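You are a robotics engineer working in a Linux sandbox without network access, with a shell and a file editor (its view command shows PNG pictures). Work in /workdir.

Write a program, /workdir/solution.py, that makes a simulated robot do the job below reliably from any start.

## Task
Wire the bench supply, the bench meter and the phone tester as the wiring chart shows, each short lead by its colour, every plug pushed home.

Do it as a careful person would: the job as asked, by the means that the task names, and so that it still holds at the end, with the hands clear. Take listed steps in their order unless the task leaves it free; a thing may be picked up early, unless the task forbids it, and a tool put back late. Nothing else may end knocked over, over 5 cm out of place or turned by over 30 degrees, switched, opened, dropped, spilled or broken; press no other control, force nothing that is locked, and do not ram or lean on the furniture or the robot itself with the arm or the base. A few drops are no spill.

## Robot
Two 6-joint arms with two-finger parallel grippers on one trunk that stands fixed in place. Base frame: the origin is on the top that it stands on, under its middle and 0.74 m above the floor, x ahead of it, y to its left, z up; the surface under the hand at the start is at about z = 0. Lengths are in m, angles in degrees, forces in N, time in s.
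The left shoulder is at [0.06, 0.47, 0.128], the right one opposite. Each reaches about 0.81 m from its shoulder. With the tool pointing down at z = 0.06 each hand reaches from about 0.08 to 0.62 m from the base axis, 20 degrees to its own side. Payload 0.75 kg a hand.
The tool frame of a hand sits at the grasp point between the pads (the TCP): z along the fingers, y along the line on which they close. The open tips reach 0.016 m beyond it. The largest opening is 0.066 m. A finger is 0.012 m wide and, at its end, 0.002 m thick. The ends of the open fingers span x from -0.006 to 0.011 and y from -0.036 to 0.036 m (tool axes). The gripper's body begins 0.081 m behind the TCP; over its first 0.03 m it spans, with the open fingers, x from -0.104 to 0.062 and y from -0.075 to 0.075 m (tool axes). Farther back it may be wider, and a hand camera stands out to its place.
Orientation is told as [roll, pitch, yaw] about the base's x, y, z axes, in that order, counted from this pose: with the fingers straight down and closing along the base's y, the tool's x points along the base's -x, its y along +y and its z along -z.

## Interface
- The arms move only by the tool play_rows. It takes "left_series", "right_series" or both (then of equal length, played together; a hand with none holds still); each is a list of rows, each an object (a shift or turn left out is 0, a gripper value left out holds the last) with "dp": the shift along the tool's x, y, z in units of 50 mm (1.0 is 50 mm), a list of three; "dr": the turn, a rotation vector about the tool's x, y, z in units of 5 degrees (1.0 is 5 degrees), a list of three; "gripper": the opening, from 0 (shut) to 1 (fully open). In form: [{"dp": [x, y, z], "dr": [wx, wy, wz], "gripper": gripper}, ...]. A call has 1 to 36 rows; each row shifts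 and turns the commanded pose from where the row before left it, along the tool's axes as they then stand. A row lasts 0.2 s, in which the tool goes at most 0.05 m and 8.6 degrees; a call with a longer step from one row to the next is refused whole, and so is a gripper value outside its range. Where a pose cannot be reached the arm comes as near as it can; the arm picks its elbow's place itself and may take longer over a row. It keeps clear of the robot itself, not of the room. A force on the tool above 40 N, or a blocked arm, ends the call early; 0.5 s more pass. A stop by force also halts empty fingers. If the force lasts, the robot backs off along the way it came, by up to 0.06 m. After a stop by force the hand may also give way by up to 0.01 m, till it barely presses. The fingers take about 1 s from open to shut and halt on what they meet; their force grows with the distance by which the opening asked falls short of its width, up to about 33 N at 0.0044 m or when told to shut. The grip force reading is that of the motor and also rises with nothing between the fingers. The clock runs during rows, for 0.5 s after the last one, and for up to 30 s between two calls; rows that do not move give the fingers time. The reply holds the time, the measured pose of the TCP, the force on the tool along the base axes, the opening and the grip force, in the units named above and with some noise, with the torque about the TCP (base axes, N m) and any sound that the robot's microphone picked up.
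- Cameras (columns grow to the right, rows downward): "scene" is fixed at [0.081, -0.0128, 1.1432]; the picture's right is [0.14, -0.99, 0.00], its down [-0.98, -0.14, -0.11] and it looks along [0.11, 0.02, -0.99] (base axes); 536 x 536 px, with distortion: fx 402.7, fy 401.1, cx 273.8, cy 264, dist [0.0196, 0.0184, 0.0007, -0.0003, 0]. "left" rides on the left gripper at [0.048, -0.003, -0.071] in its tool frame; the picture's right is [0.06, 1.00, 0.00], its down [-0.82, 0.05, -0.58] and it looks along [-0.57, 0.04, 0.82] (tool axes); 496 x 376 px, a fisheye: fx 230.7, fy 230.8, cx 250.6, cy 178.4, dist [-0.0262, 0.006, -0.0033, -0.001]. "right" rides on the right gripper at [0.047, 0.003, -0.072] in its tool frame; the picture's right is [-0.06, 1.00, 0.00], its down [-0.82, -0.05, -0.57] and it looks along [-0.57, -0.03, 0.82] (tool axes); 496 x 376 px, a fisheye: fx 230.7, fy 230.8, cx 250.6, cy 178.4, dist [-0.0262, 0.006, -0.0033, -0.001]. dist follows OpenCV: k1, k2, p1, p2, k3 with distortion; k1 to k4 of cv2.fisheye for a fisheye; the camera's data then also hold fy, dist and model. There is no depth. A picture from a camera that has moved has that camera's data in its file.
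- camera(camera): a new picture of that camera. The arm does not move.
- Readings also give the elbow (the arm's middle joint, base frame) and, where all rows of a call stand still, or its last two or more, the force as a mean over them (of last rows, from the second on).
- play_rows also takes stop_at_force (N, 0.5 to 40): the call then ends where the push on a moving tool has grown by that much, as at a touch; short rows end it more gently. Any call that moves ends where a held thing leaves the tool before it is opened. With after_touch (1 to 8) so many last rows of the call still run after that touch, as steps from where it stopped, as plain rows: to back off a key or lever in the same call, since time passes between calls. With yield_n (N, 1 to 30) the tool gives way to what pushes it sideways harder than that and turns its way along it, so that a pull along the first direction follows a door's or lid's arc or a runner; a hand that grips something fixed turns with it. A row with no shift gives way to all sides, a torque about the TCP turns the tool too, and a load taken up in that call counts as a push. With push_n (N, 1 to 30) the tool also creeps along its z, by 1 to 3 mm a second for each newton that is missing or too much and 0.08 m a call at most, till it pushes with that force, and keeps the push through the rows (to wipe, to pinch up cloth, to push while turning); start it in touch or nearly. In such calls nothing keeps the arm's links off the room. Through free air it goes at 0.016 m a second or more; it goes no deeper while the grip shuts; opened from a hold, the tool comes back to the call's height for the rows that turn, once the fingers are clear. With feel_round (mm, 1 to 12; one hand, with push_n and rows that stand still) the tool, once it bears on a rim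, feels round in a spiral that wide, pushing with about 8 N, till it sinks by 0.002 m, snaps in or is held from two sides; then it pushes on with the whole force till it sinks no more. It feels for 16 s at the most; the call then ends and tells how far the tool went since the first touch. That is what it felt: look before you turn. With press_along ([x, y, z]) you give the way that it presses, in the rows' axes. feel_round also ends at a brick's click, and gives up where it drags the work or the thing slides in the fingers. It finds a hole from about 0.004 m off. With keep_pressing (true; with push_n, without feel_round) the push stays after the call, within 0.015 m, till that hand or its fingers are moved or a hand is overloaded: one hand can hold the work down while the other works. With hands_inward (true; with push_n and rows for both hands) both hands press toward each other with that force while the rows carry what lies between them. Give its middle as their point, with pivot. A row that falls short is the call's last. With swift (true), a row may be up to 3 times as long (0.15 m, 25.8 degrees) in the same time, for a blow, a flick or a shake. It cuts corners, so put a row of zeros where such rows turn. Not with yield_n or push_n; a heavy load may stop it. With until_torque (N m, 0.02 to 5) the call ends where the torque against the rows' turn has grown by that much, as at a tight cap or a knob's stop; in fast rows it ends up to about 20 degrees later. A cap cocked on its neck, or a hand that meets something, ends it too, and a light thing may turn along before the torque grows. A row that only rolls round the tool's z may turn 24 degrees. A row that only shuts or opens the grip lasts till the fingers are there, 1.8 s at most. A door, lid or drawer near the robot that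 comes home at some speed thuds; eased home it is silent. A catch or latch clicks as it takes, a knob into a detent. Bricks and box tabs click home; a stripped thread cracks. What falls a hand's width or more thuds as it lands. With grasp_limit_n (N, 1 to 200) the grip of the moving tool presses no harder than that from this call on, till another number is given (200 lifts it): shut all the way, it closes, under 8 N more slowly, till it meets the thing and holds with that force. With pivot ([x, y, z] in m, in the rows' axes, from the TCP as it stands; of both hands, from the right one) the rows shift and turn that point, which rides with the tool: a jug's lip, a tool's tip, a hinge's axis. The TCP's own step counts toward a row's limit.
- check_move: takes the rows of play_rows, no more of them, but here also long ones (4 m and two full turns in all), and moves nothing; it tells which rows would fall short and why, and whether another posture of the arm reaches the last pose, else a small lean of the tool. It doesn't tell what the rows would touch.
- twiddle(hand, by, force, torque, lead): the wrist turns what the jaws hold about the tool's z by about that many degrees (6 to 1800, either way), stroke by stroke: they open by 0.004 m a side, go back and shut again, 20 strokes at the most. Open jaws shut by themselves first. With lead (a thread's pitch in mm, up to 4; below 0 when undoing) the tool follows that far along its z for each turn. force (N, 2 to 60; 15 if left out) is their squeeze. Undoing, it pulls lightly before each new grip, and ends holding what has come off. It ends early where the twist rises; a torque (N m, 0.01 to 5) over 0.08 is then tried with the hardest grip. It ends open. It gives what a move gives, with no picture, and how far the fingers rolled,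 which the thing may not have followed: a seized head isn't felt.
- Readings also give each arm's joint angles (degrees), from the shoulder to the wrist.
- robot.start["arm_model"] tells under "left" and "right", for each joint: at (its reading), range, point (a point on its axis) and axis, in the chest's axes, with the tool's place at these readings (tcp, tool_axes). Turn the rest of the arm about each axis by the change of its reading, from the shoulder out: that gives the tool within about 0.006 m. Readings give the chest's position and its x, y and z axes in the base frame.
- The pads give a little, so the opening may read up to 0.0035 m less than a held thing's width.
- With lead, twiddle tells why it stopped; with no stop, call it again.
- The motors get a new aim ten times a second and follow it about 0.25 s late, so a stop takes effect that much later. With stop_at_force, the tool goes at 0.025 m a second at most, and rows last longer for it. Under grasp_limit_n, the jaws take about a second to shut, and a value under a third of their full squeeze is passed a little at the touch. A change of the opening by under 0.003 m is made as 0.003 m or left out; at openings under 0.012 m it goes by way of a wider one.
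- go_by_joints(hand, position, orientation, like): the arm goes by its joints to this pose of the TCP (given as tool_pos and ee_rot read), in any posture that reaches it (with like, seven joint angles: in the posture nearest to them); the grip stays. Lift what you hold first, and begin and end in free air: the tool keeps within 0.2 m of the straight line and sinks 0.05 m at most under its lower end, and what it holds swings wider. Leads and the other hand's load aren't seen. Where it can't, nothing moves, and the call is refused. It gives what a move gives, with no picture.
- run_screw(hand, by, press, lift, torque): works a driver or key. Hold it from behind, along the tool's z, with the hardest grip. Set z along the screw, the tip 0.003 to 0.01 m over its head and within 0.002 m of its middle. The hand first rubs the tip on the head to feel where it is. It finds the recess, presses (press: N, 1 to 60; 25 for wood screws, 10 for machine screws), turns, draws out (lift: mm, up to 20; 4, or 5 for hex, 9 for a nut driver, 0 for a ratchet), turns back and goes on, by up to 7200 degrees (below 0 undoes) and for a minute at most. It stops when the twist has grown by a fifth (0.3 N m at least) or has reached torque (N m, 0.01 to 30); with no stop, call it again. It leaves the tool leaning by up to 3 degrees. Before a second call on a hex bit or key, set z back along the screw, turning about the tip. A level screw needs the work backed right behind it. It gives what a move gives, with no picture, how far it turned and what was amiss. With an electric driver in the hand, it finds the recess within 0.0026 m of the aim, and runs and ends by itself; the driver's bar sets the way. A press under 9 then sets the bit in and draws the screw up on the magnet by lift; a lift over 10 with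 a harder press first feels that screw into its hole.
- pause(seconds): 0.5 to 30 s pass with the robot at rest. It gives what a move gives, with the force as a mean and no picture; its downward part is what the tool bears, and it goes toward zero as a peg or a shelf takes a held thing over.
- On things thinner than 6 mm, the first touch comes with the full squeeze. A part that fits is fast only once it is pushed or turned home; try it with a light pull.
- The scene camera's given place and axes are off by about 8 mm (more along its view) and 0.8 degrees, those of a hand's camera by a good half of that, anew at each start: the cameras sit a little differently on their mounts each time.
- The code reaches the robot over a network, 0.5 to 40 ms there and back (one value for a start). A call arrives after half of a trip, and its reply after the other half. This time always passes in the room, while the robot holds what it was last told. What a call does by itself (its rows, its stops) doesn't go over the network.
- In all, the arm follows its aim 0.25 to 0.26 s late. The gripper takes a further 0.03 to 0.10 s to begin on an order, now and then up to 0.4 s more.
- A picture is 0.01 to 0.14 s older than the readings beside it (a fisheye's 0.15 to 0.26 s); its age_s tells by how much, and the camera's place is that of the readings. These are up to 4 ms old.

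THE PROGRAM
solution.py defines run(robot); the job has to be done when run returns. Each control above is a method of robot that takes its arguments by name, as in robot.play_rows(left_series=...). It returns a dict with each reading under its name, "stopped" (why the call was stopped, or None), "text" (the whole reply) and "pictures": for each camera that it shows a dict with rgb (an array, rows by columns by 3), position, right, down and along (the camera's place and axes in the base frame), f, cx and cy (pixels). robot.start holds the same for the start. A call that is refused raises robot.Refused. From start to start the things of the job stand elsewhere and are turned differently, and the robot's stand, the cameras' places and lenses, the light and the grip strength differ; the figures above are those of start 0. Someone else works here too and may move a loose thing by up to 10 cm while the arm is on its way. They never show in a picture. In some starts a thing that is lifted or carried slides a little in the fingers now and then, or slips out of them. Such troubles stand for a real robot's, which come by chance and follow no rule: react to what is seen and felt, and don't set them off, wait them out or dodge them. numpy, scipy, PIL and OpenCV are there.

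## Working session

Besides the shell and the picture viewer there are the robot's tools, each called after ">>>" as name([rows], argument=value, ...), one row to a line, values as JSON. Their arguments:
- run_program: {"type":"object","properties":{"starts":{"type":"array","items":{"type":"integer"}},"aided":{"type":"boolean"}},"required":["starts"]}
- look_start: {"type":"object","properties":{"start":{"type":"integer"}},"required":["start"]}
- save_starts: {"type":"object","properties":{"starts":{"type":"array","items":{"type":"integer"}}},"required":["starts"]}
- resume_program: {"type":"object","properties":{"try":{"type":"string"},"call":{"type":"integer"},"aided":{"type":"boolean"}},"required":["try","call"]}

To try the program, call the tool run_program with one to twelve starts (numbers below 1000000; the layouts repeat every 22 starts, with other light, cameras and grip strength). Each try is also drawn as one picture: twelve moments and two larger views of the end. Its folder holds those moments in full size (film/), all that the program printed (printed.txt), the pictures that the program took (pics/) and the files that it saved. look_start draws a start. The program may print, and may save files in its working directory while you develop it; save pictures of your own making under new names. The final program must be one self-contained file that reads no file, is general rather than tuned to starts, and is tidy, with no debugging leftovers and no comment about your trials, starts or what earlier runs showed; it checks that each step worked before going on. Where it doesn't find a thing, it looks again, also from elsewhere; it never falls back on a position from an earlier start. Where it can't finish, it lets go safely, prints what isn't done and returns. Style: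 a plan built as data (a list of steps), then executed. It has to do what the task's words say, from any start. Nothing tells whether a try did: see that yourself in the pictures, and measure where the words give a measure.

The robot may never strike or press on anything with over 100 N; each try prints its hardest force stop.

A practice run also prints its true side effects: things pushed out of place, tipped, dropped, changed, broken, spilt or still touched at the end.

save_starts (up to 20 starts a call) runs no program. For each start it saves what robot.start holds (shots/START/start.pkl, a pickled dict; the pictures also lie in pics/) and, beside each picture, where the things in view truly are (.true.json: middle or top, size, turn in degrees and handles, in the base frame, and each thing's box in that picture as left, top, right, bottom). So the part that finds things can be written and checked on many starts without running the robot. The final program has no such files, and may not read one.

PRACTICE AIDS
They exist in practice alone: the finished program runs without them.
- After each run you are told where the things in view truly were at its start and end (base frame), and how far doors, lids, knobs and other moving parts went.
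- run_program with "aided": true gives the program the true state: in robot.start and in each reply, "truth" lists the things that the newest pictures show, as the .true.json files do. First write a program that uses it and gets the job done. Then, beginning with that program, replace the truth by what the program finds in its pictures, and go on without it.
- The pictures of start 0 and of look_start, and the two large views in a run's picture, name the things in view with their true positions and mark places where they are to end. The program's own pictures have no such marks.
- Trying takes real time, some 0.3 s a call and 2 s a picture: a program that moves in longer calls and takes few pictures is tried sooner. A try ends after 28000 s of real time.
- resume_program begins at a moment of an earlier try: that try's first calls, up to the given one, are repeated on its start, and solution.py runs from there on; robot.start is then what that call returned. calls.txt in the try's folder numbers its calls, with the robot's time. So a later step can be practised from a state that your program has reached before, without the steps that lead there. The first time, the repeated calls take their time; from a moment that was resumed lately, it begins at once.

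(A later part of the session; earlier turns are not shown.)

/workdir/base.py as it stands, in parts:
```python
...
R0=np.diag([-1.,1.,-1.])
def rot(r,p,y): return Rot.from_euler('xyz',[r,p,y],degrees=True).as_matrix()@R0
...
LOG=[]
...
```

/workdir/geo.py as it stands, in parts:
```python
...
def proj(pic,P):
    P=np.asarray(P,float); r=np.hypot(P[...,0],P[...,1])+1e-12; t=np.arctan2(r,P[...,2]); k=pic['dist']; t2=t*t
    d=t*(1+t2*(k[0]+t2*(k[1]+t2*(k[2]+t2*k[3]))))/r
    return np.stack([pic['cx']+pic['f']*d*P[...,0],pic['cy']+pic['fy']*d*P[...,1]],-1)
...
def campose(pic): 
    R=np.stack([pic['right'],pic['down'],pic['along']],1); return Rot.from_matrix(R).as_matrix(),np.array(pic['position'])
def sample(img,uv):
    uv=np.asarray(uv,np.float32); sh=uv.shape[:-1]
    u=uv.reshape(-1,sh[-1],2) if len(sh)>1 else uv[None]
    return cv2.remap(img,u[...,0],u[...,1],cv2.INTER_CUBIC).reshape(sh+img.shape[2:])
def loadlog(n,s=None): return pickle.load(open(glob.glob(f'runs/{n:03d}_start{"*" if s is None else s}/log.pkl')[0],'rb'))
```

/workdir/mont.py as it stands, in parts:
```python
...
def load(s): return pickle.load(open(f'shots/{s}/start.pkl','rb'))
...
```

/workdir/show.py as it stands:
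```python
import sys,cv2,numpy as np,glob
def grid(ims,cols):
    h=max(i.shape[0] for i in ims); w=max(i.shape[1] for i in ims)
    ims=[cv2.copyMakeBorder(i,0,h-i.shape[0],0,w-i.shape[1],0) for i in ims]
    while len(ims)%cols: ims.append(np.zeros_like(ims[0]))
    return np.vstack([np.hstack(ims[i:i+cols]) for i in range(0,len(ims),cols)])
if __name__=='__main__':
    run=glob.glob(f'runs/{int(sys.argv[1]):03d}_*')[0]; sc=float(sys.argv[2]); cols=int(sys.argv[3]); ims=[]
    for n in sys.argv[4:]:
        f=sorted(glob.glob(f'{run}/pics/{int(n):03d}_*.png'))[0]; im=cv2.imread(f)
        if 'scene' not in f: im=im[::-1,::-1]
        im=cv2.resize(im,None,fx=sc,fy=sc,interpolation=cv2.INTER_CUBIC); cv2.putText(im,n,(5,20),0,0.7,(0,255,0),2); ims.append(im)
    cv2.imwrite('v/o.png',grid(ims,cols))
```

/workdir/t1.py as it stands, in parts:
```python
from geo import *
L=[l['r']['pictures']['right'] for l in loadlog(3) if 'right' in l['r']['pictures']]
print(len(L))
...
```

View /workdir/v/o.png

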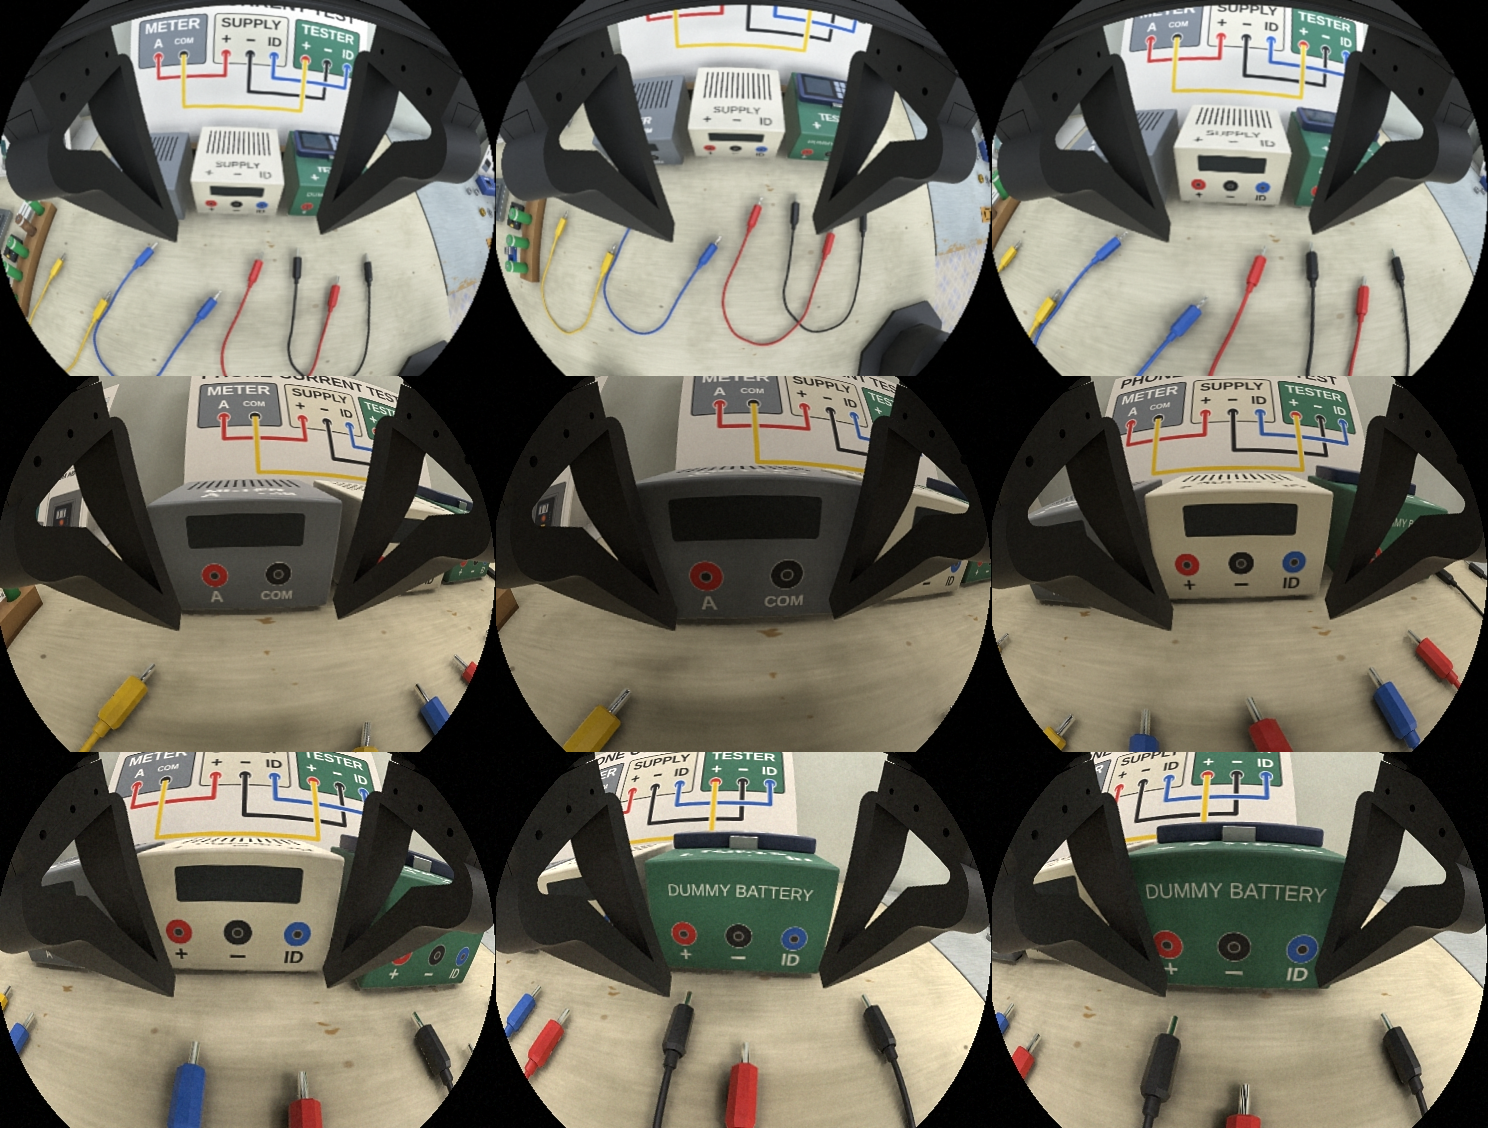

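```bash
cd /workdir; cat > t2.py <<'E'
from geo import *
import sys
# panel frame: x into the box, y left, z up, origin at the foot of the face's middle
PAN={'meter':dict(s=[(0.020,'red'),(-0.020,'black')],d=True),'supply':dict(s=[(.036,'red'),(0,'black'),(-.036,'blue')],d=True),'tester':dict(s=[(.036,'red'),(0,'black'),(-.036,'blue')],d=False)}
def Rz(a): return Rot.from_euler('z',a,degrees=True).as_matrix()
def logim(pic): return np.log(cv2.GaussianBlur(pic['rgb'].astype(np.float32),(0,0),0.6)+8)
A=np.linspace(0,2*np.pi,32,endpoint=False); C=np.stack([0*A,np.cos(A),np.sin(A)],1)
def coarse(pic,R,t,name,rng=0.035):
    im=logim(pic); best=None
    for dx in (-0.016,-0.008,0,0.008,0.016):
        ys=np.arange(-0.05-rng,0.05+rng,0.001); zs=np.arange(0.018-rng,0.042+rng,0.001)
        Y,Z=np.meshgrid(ys,zs); P=np.stack([0*Y+dx,Y,Z],-1)
        f=sample(im,proj(pic,P@R.T+t))
        yy,xx=np.mgrid[-12:13,-12:13]; rr=np.hypot(xx,yy)
        def ms(m):
            k=(m/m.sum()).astype(np.float32); a=cv2.filter2D(f,-1,k); return a,np.sqrt(np.maximum(cv2.filter2D(f*f,-1,k)-a*a,0).sum(-1))
        i,si=ms((rr>4)&(rr<7.3)); o,so=ms((rr>9.7)&(rr<12))
        d=i-o; sc=np.linalg.norm(d,axis=-1)/(si+so+0.15)
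        cls={'red':(i[...,0]-i[...,1]>0.3),'blue':(i[...,2]-i[...,0]>0.25)&(d[...,2]-d[...,1]>0.1),'black':(d[...,1]<-0.1)&(np.ptp(i,axis=-1)<0.35)}
        tot=0
        for y,c in PAN[name]['s']: tot=tot+np.roll(cv2.dilate(np.sqrt(sc*cls[c]).astype(np.float32),np.ones((3,3))),-int(round(y*1000)),1)
        tot=cv2.GaussianBlur(tot,(0,0),0.8)/len(PAN[name]['s'])
        k=np.unravel_index(tot.argmax(),tot.shape)
        if best is None or tot[k]>best[0]: best=(tot[k],P[k]-[0,0,.03])
    return best[0],t+R@best[1]
def edges(pic,im,R,t,P,N,reach):
    s=np.linspace(-reach,reach,41)
    Q=P[:,None]+N[:,None]*s[None,:,None]; uv=proj(pic,Q@R.T+t); v=sample(im,uv)
    a=np.median(v[:,:6].reshape(-1,3),0); b=np.median(v[:,-6:].reshape(-1,3),0); w=(b-a)/((b-a)@(b-a)+1e-6)
    u=(v-a)@w; g=ndi.gaussian_filter1d(u,3,axis=1,order=1); k=g[:,3:-3].argmax(1)+3; i=np.arange(len(P))
    den=g[i,k-1]-2*g[i,k]+g[i,k+1]; off=np.clip(0.5*(g[i,k-1]-g[i,k+1])/np.minimum(den,-1e-9),-1,1)
    ss=s[k]+off*(s[1]-s[0]); ok=(np.abs(u[:,:6].mean(1))<0.3)&(np.abs(u[:,-6:].mean(1)-1)<0.35)
    return proj(pic,(P+N*ss[:,None])@R.T+t),ok
def feats(name):
    F=[(np.array([0,y,.03])+C*0.0085,C) for y,c in PAN[name]['s']]
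    if PAN[name]['d']:
        y=np.linspace(-.031,.031,20); z=np.linspace(.054,.066,6)
        P=[[0,a,.07] for a in y]+[[0,a,.05] for a in y]+[[0,.035,b] for b in z]+[[0,-.035,b] for b in z]
        F.append((np.array(P),np.array([[0,0,1]]*20+[[0,0,-1]]*20+[[0,1,0]]*6+[[0,-1,0]]*6,float)))
    return F
def resid(pic,R,t,P,N,uv):
    a=proj(pic,P@R.T+t); T=np.cross(N,[1,0,0]); b=proj(pic,(P+T*1e-4)@R.T+t)-a; b/=np.linalg.norm(b,axis=1)[:,None]
    d=uv-a; return d[:,0]*b[:,1]-d[:,1]*b[:,0]
def fine(pic,R,t,name):
    im=pic['rgb'].astype(np.float32); R0=R
    for it,reach in enumerate((0.004,0.003,0.0025)):
        O=[]
        for P,N in feats(name):
            uv,ok=edges(pic,im,R,t,P,N,reach)
            if ok.mean()>0.5: O.append((P[ok],N[ok],uv[ok]))
        if len(O)<2: return None
        P,N,uv=[np.vstack(x) for x in zip(*O)]
        def f(x):
            R1=R@Rot.from_rotvec(x[:3]).as_matrix(); return np.r_[resid(pic,R1,t+x[3:],P,N,uv),Rot.from_matrix(R0.T@R1).as_rotvec()*5]
        s=least_squares(f,np.zeros(6),loss='soft_l1',f_scale=0.3,x_scale=[1,1,1,.1,.1,.1]); R=R@Rot.from_rotvec(s.x[:3]).as_matrix(); t=t+s.x[3:]
    if len(O)<len(feats(name)): return None
    return R,t,(P,N,uv),np.median(np.abs(s.fun))
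if __name__=='__main__':
    out={}
    for st in (1,2,7):
        L=loadlog(4,st); T={}
        for l in L:
            for t in l['r']['truth']: T[t['name'].split()[-1]]=t
        rows=[]
        for i,l in enumerate(L):
            if 'right' not in l['r']['pictures']: continue
            pic=l['r']['pictures']['right']; Rc,pc=campose(pic); obs={}
            txt=''
            for name in PAN:
                Rb=Rz(T[name]['yaw']+90); pb=np.array(T[name]['centre'])*[1,1,0]-Rb[:,0]*0.055
                R=Rc.T@Rb; t=Rc.T@(pb-pc)
                sc,t=coarse(pic,R,t,name)
                r=fine(pic,R,t,name) if sc>1 else None
                if r and r[3]<0.25:
                    obs[name]=r; txt+=f' {name} {sc:.1f} {r[3]:.2f} {np.degrees(Rot.from_matrix(Rb@r[0].T@Rc.T).as_rotvec()).round(1)} {((pb-Rb@r[0].T@r[1]-pc)*1000).round(1)}'
            if st==7: print(i,txt)
            rows.append(dict(read=L[i-1]['r'],pic={k:v for k,v in pic.items() if k!='rgb'},obs=obs,cmd=l['cmd']))
        out[st]=(T,rows)
    pickle.dump(out,open('obs.pkl','wb'))
E
time python3 t2.py
```

```text
1  supply 1.5 0.24 [ 0.4 -0.6  0.7] [3.4 4.  4.1]
3  supply 1.4 0.18 [ 0.6 -1.1  0.3] [-0.2  4.2  2.1]
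5  supply 1.9 0.21 [ 0.4 -0.8  1.1] [1.6 3.8 2. ]
7 
9 
11 
13 
15 
17 
19  supply 1.6 0.24 [-0.  -1.   0.7] [ 3.5  4.  -0.7]
21 
23 
25 
27  supply 1.7 0.19 [ 0.6 -0.3  1. ] [-1.9  0.4  1.2]
29 
31 
33 
35 
37  supply 1.8 0.21 [ 0.3 -1.3  0.9] [ 1.   5.5 -0.1]
39 
41 
43 
45 
47  supply 1.9 0.18 [ 0.3 -0.4  0.8] [0.9 3.3 1.8]
49 
51  supply 1.9 0.19 [ 0.6 -0.5  1.1] [-1.   1.4 -0.2]
53 
55 
57 
59 
61 
63 
65 
68 
71 
74 
77 
80 
83 
86 
89 
92 
95 
98 
101 
real	0m26.378s
user	0m26.373s
sys	0m0.200s
```

```bash
cd /workdir; sed -i 's/r\[3\]<0.25/r[3]<0.6/' t2.py; python3 t2.py | tail -22; cat > t3.py <<'E'
from t2 import *
out=pickle.load(open('obs.pkl','rb'))
import matplotlib; matplotlib.use('Agg'); import matplotlib.pyplot as plt
fig,ax=plt.subplots(3,1,figsize=(14,9))
for a,name in zip(ax,PAN):
  for st,c in zip(out,'rgb'):
    for row in out[st][1][-12:] if name=='supply' else out[st][1][3:9]:
        if name in row['obs']:
            R,t,(P,N,uv),_=row['obs'][name]
            allP=np.vstack([f[0] for f in feats(name)]); idx=[np.abs(allP-p).sum(1).argmin() for p in P]
            a.plot(idx,resid(row['pic'],R,t,P,N,uv),c,lw=.5)
plt.tight_layout(); plt.savefig('v/o.png',dpi=80)
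E
python3 t3.py
```

```text
47  supply 1.9 0.18 [ 0.3 -0.4  0.8] [0.9 3.3 1.8]
49 
51  supply 1.9 0.19 [ 0.6 -0.5  1.1] [-1.   1.4 -0.2] tester 1.3 0.43 [ 1.6 -5.7  3.3] [-10.5  -5.2 -19.2]
53  supply 2.0 0.27 [0.5 0.  1.3] [2.2 2.9 2.3]
55 
57  meter 1.6 0.26 [ 0.3 -0.7  1. ] [3.2 3.6 2.2]
59  tester 1.3 0.43 [ 1.4 -2.1  3.4] [ 2.9 -8.5 -7. ]
61 
63  tester 1.3 0.37 [ 1.4 -3.9  3.7] [  0.4  -7.1 -12.5]
65  meter 1.5 0.36 [ 0.4 -0.9  1. ] [2.2 5.1 0.1]
68  supply 2.1 0.28 [0.3 0.2 1.4] [3.2 3.9 2.3]
71  supply 2.0 0.30 [ 0.2 -0.2  1.1] [3.5 4.  1.9]
74  supply 2.0 0.30 [ 0.2 -0.3  1.2] [3.1 4.5 2. ]
77  supply 2.0 0.31 [0.2 0.2 1.3] [3.2 4.1 2.2]
80  supply 2.0 0.30 [ 0.2 -0.1  1.3] [3.2 4.1 1.9]
83  supply 2.1 0.29 [ 0.2 -0.1  1.3] [3.3 3.7 1.8]
86  supply 2.0 0.28 [ 0.3 -0.3  1.3] [3.2 3.7 1.5]
89  supply 2.1 0.31 [0.2 0.1 1.3] [3.2 4.1 2. ]
92  supply 2.1 0.27 [0.2 0.1 1.2] [3.4 4.1 2.1]
95  supply 2.1 0.30 [0.3 0.2 1.3] [3.4 3.9 2.2]
98  supply 2.1 0.32 [ 0.3 -0.2  1.3] [2.9 3.9 1.6]
101  supply 2.1 0.30 [ 0.1 -0.1  1.1] [3.1 4.3 1.8]Traceback (most recent call last):
  File "/workdir/t3.py", line 3, in <module>
    import matplotlib; matplotlib.use('Agg'); import matplotlib.pyplot as plt
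    ^^^^^^^^^^^^^^^^^
ModuleNotFoundError: No module named 'matplotlib'
```

```bash
cd /workdir; cat > t3.py <<'E'
from t2 import *
out=pickle.load(open('obs.pkl','rb'))
W=np.full((750,1500,3),255,np.uint8)
for k,name in enumerate(PAN):
  for v in (-1,0,1): cv2.line(W,(0,125+250*k+80*v),(1500,125+250*k+80*v),(200,200,200))
  for st,c in zip(out,[(0,0,255),(0,160,0),(255,0,0)]):
    for row in out[st][1][-12:] if name=='supply' else out[st][1][3:9]:
        if name in row['obs']:
            R,t,(P,N,uv),_=row['obs'][name]
            allP=np.vstack([f[0] for f in feats(name)]); idx=np.array([np.abs(allP-p).sum(1).argmin() for p in P])
            cv2.polylines(W,[np.stack([idx*10,125+250*k-80*resid(row['pic'],R,t,P,N,uv)],1).astype(np.int32)],False,c)
cv2.imwrite('v/o.png',W)
E
python3 t3.py
```

```text
(no output)
```

View /workdir/v/o.png

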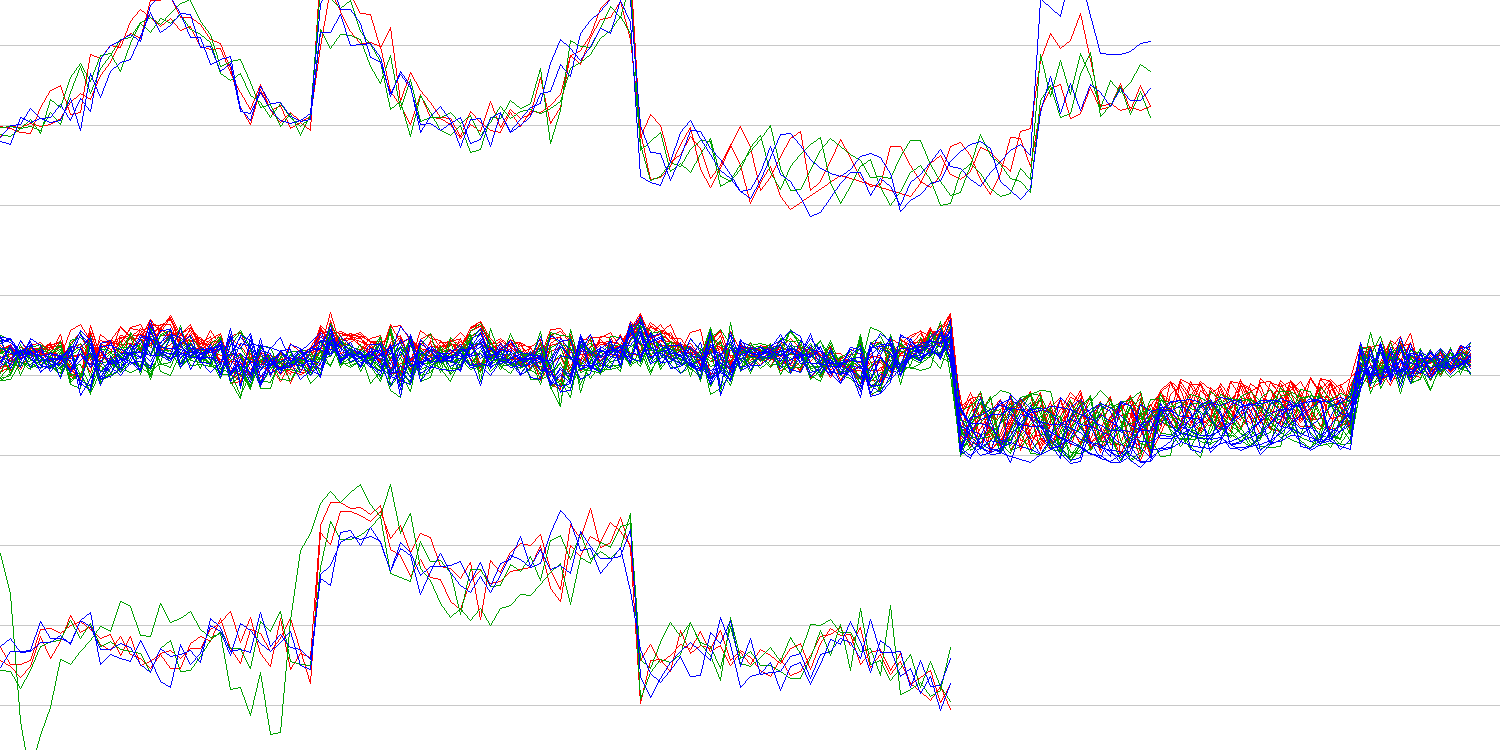

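```bash
cd /workdir; cat > t4.py <<'E'
from t2 import *
ANG=np.linspace(0,2*np.pi,48,endpoint=False); DIR=np.stack([0*ANG,np.cos(ANG),np.sin(ANG)],1)
def ring(pic,im,R,c):
    rad=np.arange(0.004,0.0131,0.00025)
    for it in range(4):
        v=sample(im,proj(pic,c+(DIR[:,None]*rad[None,:,None])@R.T))
        tpl=np.median(v[:,10:27],0)
        e=np.stack([((v[:,k:k+17]-tpl)**2).mean((1,2)) for k in range(21)],1)/(tpl.var(0).mean()+1e-6)
        k=e[:,1:-1].argmin(1)+1; i=np.arange(48)
        s=(k-10+np.clip(0.5*(e[i,k-1]-e[i,k+1])/np.maximum(e[i,k-1]-2*e[i,k]+e[i,k+1],1e-9),-1,1))*0.00025
        w0=(e[i,k]<0.5)*1.; w=w0; M=np.c_[np.ones(48),DIR[:,1:]]
        if w0.mean()<0.4: return None
        for _ in range(3):
            x=np.linalg.lstsq(M*w[:,None],s*w,rcond=None)[0]; r=s-M@x; w=w0/np.sqrt(1+(r/0.0003)**2)
        c=c+R@np.r_[0,x[1:]]
    return c,w0.mean(),np.sqrt((w0*r*r).sum()/w0.sum())
if __name__=='__main__':
    PAN['meter']['s']=[(0.019,'red'),(-0.019,'black')]
    out={}
    for st in (1,2,7):
        L=loadlog(4,st); T={}
        for l in L:
            for t in l['r']['truth']: T[t['name'].split()[-1]]=t
        rows=[]
        for i,l in enumerate(L):
            if 'right' not in l['r']['pictures']: continue
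            pic=l['r']['pictures']['right']; Rc,pc=campose(pic); obs=[]; im=pic['rgb'].astype(np.float32)
            for name in PAN:
                Rb=Rz(T[name]['yaw']+90); pb=np.array(T[name]['centre'])*[1,1,0]-Rb[:,0]*0.055
                R=Rc.T@Rb; t=Rc.T@(pb-pc)
                sc,t=coarse(pic,R,t,name,0.02)
                if sc>0.95:
                    for k,(y,c) in enumerate(PAN[name]['s']):
                        r=ring(pic,im,R,t+R@[0,y,0.03])
                        if r and r[1]>0.85 and r[2]<0.0005: obs.append((name,k,proj(pic,r[0])))
            rows.append(dict(read=L[i-1]['r'],pic={k:v for k,v in pic.items() if k!='rgb'},obs=obs,cmd=l['cmd']))
        print([len(r['obs']) for r in rows])
        out[st]=(T,rows)
    pickle.dump(out,open('obs.pkl','wb'))
E
python3 t4.py
cat > t5.py <<'E'
from geo import *
from base import rot,eul
from t2 import Rz
np.set_printoptions(suppress=True,linewidth=170)
out=pickle.load(open('obs.pkl','rb'))
IDX=[0,1,3,4,5,6]
def fk(m,q):
    R=np.eye(3); t=np.zeros(3); ax=[];pt=[]
    for j,i in enumerate(IDX):
        a=np.array(m['axis'][i]); a/=np.linalg.norm(a); p=np.array(m['point'][i])+[0,0,.128]
        ax.append(R@a); pt.append(R@p+t)
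        Rj=Rot.from_rotvec(a*(q[j]-np.radians(m['at'][i]))).as_matrix(); t=t+R@(p-Rj@p); R=R@Rj
    return R@(np.array(m['tcp'])+[0,0,.128])+t,R@np.array(m['tool_axes']).T,np.array(ax),np.array(pt)
for st,(T,rows) in out.items():
    m=pickle.load(open(f'shots/{st}/start.pkl','rb'))['arm_model']['right']
    E=[];MT=[]
    for r in rows:
        q=np.radians(r['read']['right_joint angles'])[IDX]; p,R,ax,pt=fk(m,q); r['fk']=(q,ax,pt)
        Rr=rot(*r['read']['right_ee_rot']); pr=np.array(r['read']['right_tool_pos']); r['p']=pr; r['R']=Rr
        E.append(np.r_[(p-pr)*1000,np.degrees(Rot.from_matrix(R@Rr.T).as_rotvec())])
        Rc,pc=campose(r['pic']); MT.append(np.r_[Rr.T@(pc-pr)*1000,np.degrees(Rot.from_matrix(Rr.T@Rc).as_rotvec())])
    print(st,'fk err',np.mean(E,0).round(2),np.std(E,0).round(2),'mount',np.mean(MT,0).round(2),np.std(MT,0).round(2))
    names=['meter','supply','tester']
    for mode in ('mount','joint','joint+sag','joint+sag+play'):
        def f(x,show=False):
            res=[]
            for r in rows:
                if not r['obs']: continue
                q,ax,pt=r['fk']; Rc,pc=campose(r['pic']); dq=np.zeros(6)
                if 'joint' in mode: dq=dq+x[6:12]
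                if 'sag' in mode:
                    tau=np.zeros(6)
                    for j0,mass,c in ((2,1.3,(pt[1]+pt[2])/2),(3,1.3,pt[3]),(5,1.0,r['p']-0.12*r['R'][:,2])):
                        tau[:j0]+=(np.cross(c-pt[:j0],[0,0,-9.8*mass])*ax[:j0]).sum(1)
                    dq=dq+x[12:18]*tau/[5,5,5,1,1,1]
                if 'play' in mode:
                    J=np.c_[np.cross(ax,r['p']-pt),ax].T
                    d=np.linalg.solve(J,np.r_[r['cmd'][0]-r['p'],Rot.from_matrix(r['cmd'][1]@r['R'].T).as_rotvec()])
                    dq=dq+x[18:24]*np.tanh(d/0.003)
                w=dq@ax; v=dq@np.cross(ax,pc-pt)
                R2=Rot.from_rotvec(w).as_matrix()@Rc@Rot.from_rotvec(x[:3]).as_matrix(); p2=pc+v+Rc@x[3:6]
                rr=[]
                for n,k,uv in r['obs']:
                    b=x[24+3*names.index(n):][:3]; Rb=Rz(T[n]['yaw']+90+b[2]*1000); pb=np.array(T[n]['centre'])*[1,1,0]+[b[0],b[1],0]-Rb[:,0]*0.055
                    y=(0.019+x[33])*(1-2*k) if n=='meter' else (0.036+x[34])*(1-k)
                    rr.append(proj(r['pic'],R2.T@(pb+Rb@[0,y,.03]-p2))-uv)
                res+=rr
                if show: print(np.mean(rr,0).round(1),end=' ')
            return np.r_[np.ravel(res)/0.3,x[:3]/0.02,x[3:6]/0.004,x[6:24]/0.03,x[24:33]/0.0003,x[33:]/0.002]
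        s=least_squares(f,np.zeros(35),x_scale=0.01,loss='soft_l1'); x=s.x
        print(' ',mode,'rms px',(np.sqrt(np.mean(s.fun[:-35]**2))*.3).round(2),'mount',np.degrees(x[:3]).round(1),(x[3:6]*1000).round(1),'q',np.degrees(x[6:12]).round(2),'sag',np.degrees(x[12:18]).round(2),'play',np.degrees(x[18:24]).round(2),(x[33:]*1000).round(2))
    f(x,True); print()
E
python3 t5.py
```

```text
[2, 2, 2, 2, 2, 2, 2, 2, 2, 2, 0, 2, 0, 4, 3, 3, 2, 2, 2, 2, 1, 2, 3, 3, 0, 4, 3, 2, 2, 2, 0, 3, 2, 2, 3, 2, 2, 3, 2, 3, 2, 2, 2, 2, 3]
[1, 0, 3, 2, 2, 3, 2, 2, 1, 2, 0, 2, 2, 4, 4, 3, 1, 2, 4, 4, 2, 2, 4, 3, 0, 5, 3, 1, 1, 1, 1, 2, 2, 3, 4, 4, 2, 3, 3, 3, 3, 2, 3, 3, 3]
[3, 3, 3, 2, 2, 3, 2, 3, 2, 3, 2, 3, 3, 6, 4, 2, 2, 2, 3, 4, 2, 2, 2, 3, 1, 6, 3, 2, 2, 2, 0, 2, 2, 3, 3, 4, 3, 3, 3, 3, 3, 3, 3, 3, 3]
1 fk err [ 0.04  0.03 -0.1  -0.01 -0.    0.  ] [0.22 0.22 0.31 0.06 0.05 0.05] mount [ 47.37   3.3  -71.09 -26.86 -28.58  90.21] [0.17 0.2  0.17 0.04 0.04 0.03]
  mount rms px 1.36 mount [-0.3  0.4 -4.5] [ 3.3 -0.5 -3.6] q [-0. -0.  0.  0.  0. -0.] sag [-0.  0. -0. -0. -0.  0.] play [-0.  0.  0.  0. -0.  0.] [ 0.94 -0.98]
  joint rms px 0.26 mount [ 0.2  0.4 -1. ] [ 3.4  1.8 -7.6] q [-0.1   0.61 -0.1  -1.33  0.78 -2.58] sag [ 0. -0.  0.  0. -0. -0.] play [-0. -0.  0. -0. -0.  0.] [ 1.03 -0.78]
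  joint+sag rms px 0.24 mount [ 0.1  0.6 -1.4] [ 2.9  1.7 -7.1] q [-0.06  0.65 -0.07 -1.3   0.79 -2.07] sag [-0.   -0.02 -0.09  0.01  0.42  0.  ] play [ 0. -0.  0. -0. -0.  0.] [ 1.03 -0.83]
  joint+sag+play rms px 0.22 mount [ 0.1  0.5 -1.3] [ 2.9  1.5 -7. ] q [-0.06  0.64 -0.14 -1.29  0.78 -2.34] sag [ 0.   -0.02 -0.01 -0.01  0.48 -0.  ] play [ 0.01 -0.01  0.    0.02  0.01 -0.07] [ 1.01 -0.84]
[-0.1  0. ] [ 0. -0.] [ 0.2 -0. ] [-0.1 -0.4] [0.1 0.1] [-0.1 -0.2] [-0.   0.1] [0.2 0.1] [0.2 0.1] [0.3 0.2] [-0.5  0.1] [0.2 0. ] [-0.   0.1] [ 0.5 -0.3] [-0.2  0.2] [ 0.3 -0.2] [-0.1 -0.3] [-0.2  0.4] [ 0.3 -0.2] [-0.6  0.2] [-0.2  0.1] [0.1 0. ] [-0.2  0. ] [-0.1  0.1] [ 0.2 -0.1] [ 0.2 -0.1] [ 0.3 -0.6] [-0.2 -0.1] [0.1 0.2] [ 0.2 -0. ] [-0.1 -0.1] [-0.2 -0.1] [-0.2 -0.3] [-0.   0.1] [0. 0.] [-0.1  0.1] [ 0.7 -0.2] [0.1 0.1] [-0.   0.1] [-0. -0.] [-0.2  0.3] 
2 fk err [ 0.03  0.02 -0.06  0.01 -0.01  0.01] [0.25 0.24 0.28 0.05 0.05 0.06] mount [ 47.4    2.37 -71.06 -26.96 -28.57  90.17] [0.19 0.15 0.15 0.04 0.04 0.03]
  mount rms px 0.75 mount [ 0.7  3.3 -4.2] [-5. -1.  1.] q [ 0.  0. -0.  0.  0.  0.] sag [-0.  0.  0. -0.  0. -0.] play [-0.  0. -0.  0. -0.  0.] [ 1.18 -0.55]
  joint rms px 0.18 mount [ 0.1  0.6 -1.4] [ 2.6 -0.5  1.5] q [-0.47  0.07  0.02  0.95  0.32 -3.81] sag [-0. -0.  0.  0.  0. -0.] play [-0.  0. -0.  0. -0. -0.] [ 0.99 -0.97]
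  joint+sag rms px 0.17 mount [ 0.1  0.6 -1.3] [ 2.4 -0.3  1.6] q [-0.43  0.19  0.06  0.95  0.38 -3.85] sag [ 0.   -0.03 -0.14  0.17  0.24  0.  ] play [-0. -0.  0. -0.  0.  0.] [ 1.   -0.98]
  joint+sag+play rms px 0.17 mount [ 0.1  0.5 -1.2] [ 2.4 -0.3  1.6] q [-0.42  0.19  0.05  0.95  0.38 -3.96] sag [-0.   -0.03 -0.13  0.19  0.24  0.  ] play [-0.   -0.    0.   -0.    0.   -0.01] [ 1.   -0.97]
[ 0.  -0.2] [-0.  -0.2] [-0.1  0. ] [ 0.1 -0.1] [0.2 0.2] [-0. -0.] [ 0.2 -0.2] [ 0.  -0.1] [0.  0.5] [ 0.2 -0.1] [-0.   0.2] [0.1 0.1] [-0.1 -0.1] [0.1 0. ] [0.1 0. ] [ 0.1 -0.1] [-0.1  0. ] [-0.  -0.1] [ 0.2 -0.1] [0.  0.1] [-0.3  0.1] [0.2 0.1] [-0.  0.] [-0.   0.2] [-0.2  0.2] [-0.2 -0.1] [ 0.1 -0.1] [ 0.2 -0.3] [ 0.  -0.2] [-0.1  0.5] [0.  0.1] [ 0.2 -0.3] [-0.   0.1] [ 0.1 -0.1] [-0.   0.4] [-0.1  0.1] [-0.  -0.1] [-0.1 -0.1] [ 0.1 -0.3] [-0.2 -0.2] [-0.4  0. ] [-0.1  0. ] 
7 fk err [-0.03  0.07  0.03  0.   -0.01  0.02] [0.25 0.25 0.22 0.06 0.04 0.06] mount [ 47.31   3.37 -71.05 -26.85 -28.54  90.21] [0.21 0.18 0.15 0.04 0.04 0.03]
  mount rms px 0.49 mount [-1.   0.7 -0.5] [6.2 0.5 5. ] q [-0.  0. -0.  0. -0.  0.] sag [ 0.  0. -0.  0.  0. -0.] play [ 0.  0.  0. -0. -0. -0.] [ 0.94 -1.05]
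  joint rms px 0.2 mount [-0.7  0.6  0.6] [5.3 1.6 4.4] q [ 0.06  0.09  0.12 -0.55 -0.08 -0.75] sag [ 0.  0. -0.  0. -0. -0.] play [-0.  0.  0.  0. -0.  0.] [ 0.92 -0.93]
  joint+sag rms px 0.19 mount [-0.8  0.7  0.5] [4.8 1.6 4.6] q [ 0.09  0.24 -0.03 -0.52 -0.02 -0.67] sag [-0.   -0.05  0.03  0.15  0.15  0.  ] play [ 0.  0. -0.  0.  0. -0.] [ 0.94 -0.97]
  joint+sag+play rms px 0.18 mount [-0.8  0.7  0.5] [5.  1.7 4.5] q [ 0.08  0.25 -0.01 -0.48 -0.07 -0.66] sag [-0.   -0.06  0.07  0.04  0.15 -0.  ] play [ 0.01 -0.   -0.   -0.    0.02  0.06] [ 0.94 -0.97]
[0.  0.1] [-0.4 -0.1] [ 0.2 -0.2] [-0.  -0.3] [-0.2 -0.3] [ 0.1 -0.3] [ 0.2 -0. ] [-0.2  0.1] [ 0.1 -0.2] [0.1 0.1] [ 0.3 -0. ] [ 0.1 -0.1] [ 0.1 -0.1] [0.1 0. ] [0. 0.] [-0.2  0.1] [-0.1  0.2] [0.2 0.3] [ 0.  -0.2] [-0.1  0. ] [-0.   0.2] [0.1 0.2] [-0.1 -0.1] [-0.1  0. ] [0.2 0.1] [0. 0.] [-0.1 -0. ] [-0.1 -0. ] [ 0.  -0.2] [-0.2  0.1] [-0.1 -0. ] [0.1 0. ] [0.1 0.1] [-0.5  0.4] [0.2 0.1] [ 0.1 -0.1] [0.2 0.2] [-0.4  0. ] [-0.1 -0. ] [0.1 0. ] [-0.2  0.1] [0.  0.1] [ 0.1 -0.5] [-0.2 -0.1] 
```

```bash
cd /workdir
cat > t6.py <<'E'
from geo import *
from base import rot,eul
np.set_printoptions(suppress=True,linewidth=170)
IDX=[0,1,3,4,5,6]
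exec(open('t5.py').read().split('IDX=[0,1,3,4,5,6]')[1].split('for st,')[0])
for n,st in ((3,0),(4,1),(4,2),(4,7)):
    m=pickle.load(open(f'shots/{st}/start.pkl','rb'))['arm_model']['right']; D=[];Q=[]
    for l in loadlog(n,st):
        r=l['r']
        if 'clock' not in r: continue
        q=np.radians(r['right_joint angles'])[IDX]; p,R,ax,pt=fk(m,q); J=np.c_[np.cross(ax,p-pt),ax].T
        Rr=rot(*r['right_ee_rot']); pr=np.array(r['right_tool_pos'])
        q=q+np.linalg.solve(J,np.r_[pr-p,Rot.from_matrix(Rr@R.T).as_rotvec()])
        d=np.linalg.solve(J,np.r_[l['cmd'][0]-pr,Rot.from_matrix(l['cmd'][1]@Rr.T).as_rotvec()])
        tau=J.T@np.r_[r.get('right_mean force',r['right_force']),r['right_wrist_torque']]
        D.append(np.r_[np.degrees(d),tau]);Q.append(np.degrees(q))
    D=np.array(D);Q=np.array(Q); dq=np.diff(Q,axis=0); D=D[1:]
    print(st)
    for j in range(6):
        a=D[dq[:,j]>1,j]; b=D[dq[:,j]<-1,j]; k=np.polyfit(D[:,j],D[:,6+j],1)
        print('  j',j,'up %.2f+-%.2f down %.2f+-%.2f'%(a.mean(),a.std(),b.mean(),b.std()),'Kp %.0f'%(-k[0]*57.3),'tau0 %.2f'%k[1],'res %.2f'%np.std(D[:,6+j]-np.polyval(k,D[:,j])))
    if n==3: print(np.c_[Q[1:]-Q[8],D[:,:6]][6:46].round(2))
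E
python3 t6.py
```

```text
0
  j 0 up 0.31+-0.06 down -0.13+-0.03 Kp 141 tau0 0.16 res 0.38
  j 1 up 0.18+-0.21 down -1.48+-0.24 Kp 13 tau0 0.06 res 0.72
  j 2 up 0.23+-0.01 down -0.27+-0.08 Kp 330 tau0 0.44 res 0.73
  j 3 up nan+-nan down 0.01+-0.03 Kp -32 tau0 -0.01 res 0.18
  j 4 up -0.22+-0.00 down -0.43+-0.03 Kp -96 tau0 0.63 res 1.05
  j 5 up 0.28+-0.08 down -0.26+-0.00 Kp 1 tau0 -0.00 res 0.04
[[-0.05 -0.06  0.12 -0.03 -0.07 -0.01  0.24  0.39 -0.35  0.05 -0.22  0.2 ]
 [ 0.    0.    0.    0.    0.    0.    0.19  0.33 -0.23  0.02 -0.3   0.19]
 [ 0.    0.03 -0.05  0.01  0.02 -0.01  0.27  0.42 -0.37  0.04 -0.22  0.23]
 [ 0.05  0.13 -0.25  0.06  0.12 -0.04  0.31  0.45 -0.37  0.02 -0.23  0.3 ]
 [ 0.24  0.26 -0.45 -0.07  0.23  0.2   0.21  0.44 -0.37  0.18 -0.24  0.09]
 [ 0.27  0.4  -0.73  0.15  0.35 -0.07  0.26  0.43 -0.29 -0.02 -0.26  0.39]
 [ 0.34  0.59 -0.93  0.15  0.39 -0.02  0.28  0.36 -0.29  0.01 -0.2   0.37]
 [ 0.49  0.73 -1.1   0.15  0.48  0.11  0.22  0.35 -0.32  0.04 -0.19  0.27]
 [ 0.58  0.91 -1.23  0.1   0.46  0.25  0.21  0.29 -0.39  0.11 -0.08  0.16]
 [ 0.68  1.03 -1.48  0.16  0.62  0.25  0.19  0.3  -0.34  0.08 -0.14  0.19]
 [ 0.7   1.07 -1.52  0.16  0.63  0.27  0.09  0.14 -0.1   0.06 -0.24  0.15]
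 [ 0.7   1.07 -1.52  0.16  0.63  0.27  0.01  0.01  0.1   0.03 -0.34  0.12]
 [ 0.7   1.09 -1.51  0.14  0.6   0.29 -0.08 -0.14  0.28  0.02 -0.41  0.06]
 [ 0.68  1.11 -1.51  0.14  0.58  0.29 -0.15 -0.28  0.49 -0.   -0.49  0.03]
 [ 0.56  1.09 -1.32  0.2   0.41  0.19 -0.11 -0.38  0.5  -0.1  -0.42  0.1 ]
 [ 0.47  1.11 -1.1   0.15  0.43  0.32 -0.11 -0.53  0.48 -0.07 -0.53 -0.07]
 [ 0.37  1.08 -0.76  0.06  0.33  0.4  -0.09 -0.63  0.34 -0.01 -0.54 -0.18]
 [ 0.21  1.1  -0.77  0.21  0.33  0.24 -0.02 -0.77  0.55 -0.19 -0.63 -0.05]
 [ 0.19  1.06 -0.69  0.2   0.24  0.16 -0.   -0.85  0.4  -0.08 -0.39 -0.09]
 [ 0.16  1.02 -0.62  0.2   0.17  0.05  0.03 -0.92  0.28  0.01 -0.17 -0.11]
 [ 0.18  1.03 -0.62  0.17  0.22  0.01  0.01 -1.05  0.22  0.14 -0.07 -0.2 ]
 [ 0.2   1.05 -0.61  0.26  0.32 -0.04 -0.01 -1.19  0.15  0.14 -0.03 -0.28]
 [ 0.17  1.03 -0.59  0.31  0.58 -0.19  0.02 -1.28  0.07  0.19 -0.14 -0.26]
 [ 0.16  1.01 -0.59  0.42  0.72 -0.29  0.03 -1.38  0.02  0.16 -0.12 -0.29]
 [ 0.19  0.98 -0.57  0.54  0.82 -0.46  0.01 -1.47 -0.06  0.13 -0.07 -0.25]
 [ 0.19  0.96 -0.58  0.56  0.85 -0.48  0.01 -1.56 -0.1   0.21  0.04 -0.35]
 [ 0.19  0.94 -0.59  0.58  0.88 -0.51  0.01 -1.42 -0.04  0.1  -0.13 -0.2 ]
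 [ 0.16  0.92 -0.65  0.61  0.97 -0.48  0.03 -1.29  0.07 -0.02 -0.37 -0.1 ]
 [ 0.16  0.91 -0.65  0.61  0.98 -0.49  0.03 -1.16  0.14 -0.12 -0.53  0.04]
 [ 0.16  0.88 -0.59  0.53  0.74 -0.42  0.03 -1.02  0.14 -0.13 -0.44  0.09]
 [ 0.18  0.89 -0.62  0.41  0.7  -0.42  0.01 -0.91  0.22 -0.1  -0.55  0.21]
 [ 0.16  0.89 -0.61  0.32  0.55 -0.18  0.03 -0.79  0.27 -0.1  -0.55  0.11]
 [ 0.13  0.87 -0.6   0.36  0.45 -0.24  0.06 -0.66  0.32 -0.24 -0.6   0.29]
 [ 0.17  0.88 -0.64  0.26  0.36 -0.14  0.02 -0.55  0.41 -0.24 -0.66  0.33]
 [ 0.15  0.85 -0.55  0.24  0.28  0.06  0.17 -0.61  0.46 -0.26 -0.57  0.29]
 [ 0.15  0.84 -0.51  0.22  0.26  0.09  0.29 -0.69  0.55 -0.29 -0.54  0.43]
 [ 0.32  0.83 -0.19 -0.03  0.26  0.53  0.25 -0.76  0.37 -0.08 -0.54  0.15]
 [ 0.43  0.84 -0.03 -0.02  0.24  0.59  0.26 -0.86  0.35 -0.14 -0.5   0.25]
 [ 0.57  0.83 -0.05  0.01  0.22  0.68  0.25 -0.94  0.5  -0.21 -0.47  0.32]
 [ 0.74  0.83  0.14 -0.14  0.23  1.02  0.2  -1.02  0.45 -0.11 -0.48  0.16]]
1
  j 0 up 0.16+-0.14 down -0.19+-0.19 Kp 58 tau0 0.03 res 0.56
  j 1 up 0.32+-0.19 down -1.02+-0.54 Kp -3 tau0 0.36 res 0.72
  j 2 up 0.36+-0.18 down -0.51+-0.34 Kp 274 tau0 -0.27 res 1.29
  j 3 up 0.42+-0.25 down 0.20+-0.28 Kp -2 tau0 0.03 res 0.22
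  j 4 up -0.01+-0.20 down -0.48+-0.18 Kp -155 tau0 0.72 res 1.42
  j 5 up 0.26+-0.33 down -0.08+-0.33 Kp -2 tau0 0.01 res 0.04
2
  j 0 up 0.06+-0.18 down -0.14+-0.22 Kp 39 tau0 -0.00 res 0.60
  j 1 up 0.24+-0.36 down -1.20+-0.54 Kp 11 tau0 0.27 res 0.69
  j 2 up 0.39+-0.26 down -0.21+-0.43 Kp 207 tau0 0.32 res 1.99
  j 3 up 0.18+-0.26 down -0.08+-0.31 Kp -1 tau0 0.04 res 0.19
  j 4 up -0.15+-0.31 down -0.51+-0.25 Kp -60 tau0 0.29 res 1.57
  j 5 up 0.27+-0.36 down -0.07+-0.38 Kp -1 tau0 0.01 res 0.04
7
  j 0 up 0.11+-0.27 down -0.13+-0.28 Kp 38 tau0 0.02 res 0.67
  j 1 up 0.33+-0.33 down -1.12+-0.59 Kp -8 tau0 0.50 res 0.87
  j 2 up 0.48+-0.26 down -0.51+-0.41 Kp 258 tau0 0.15 res 1.82
  j 3 up 0.23+-0.23 down -0.03+-0.23 Kp -7 tau0 0.04 res 0.26
  j 4 up -0.02+-0.25 down -0.44+-0.26 Kp -123 tau0 0.50 res 1.75
  j 5 up 0.38+-0.21 down -0.06+-0.42 Kp -0 tau0 0.01 res 0.04/workdir/t6.py:21: RuntimeWarning: Mean of empty slice.
  print('  j',j,'up %.2f+-%.2f down %.2f+-%.2f'%(a.mean(),a.std(),b.mean(),b.std()),'Kp %.0f'%(-k[0]*57.3),'tau0 %.2f'%k[1],'res %.2f'%np.std(D[:,6+j]-np.polyval(k,D[:,j])))
numpy/_core/_methods.py:144: RuntimeWarning: invalid value encountered in scalar divide
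  ret = ret.dtype.type(ret / rcount)
numpy/_core/_methods.py:222: RuntimeWarning: Degrees of freedom <= 0 for slice
  ret = _var(a, axis=axis, dtype=dtype, out=out, ddof=ddof,
numpy/_core/_methods.py:180: RuntimeWarning: invalid value encountered in divide
  arrmean = um.true_divide(arrmean, div, out=arrmean,
numpy/_core/_methods.py:214: RuntimeWarning: invalid value encountered in scalar divide
  ret = ret.dtype.type(ret / rcount)
```

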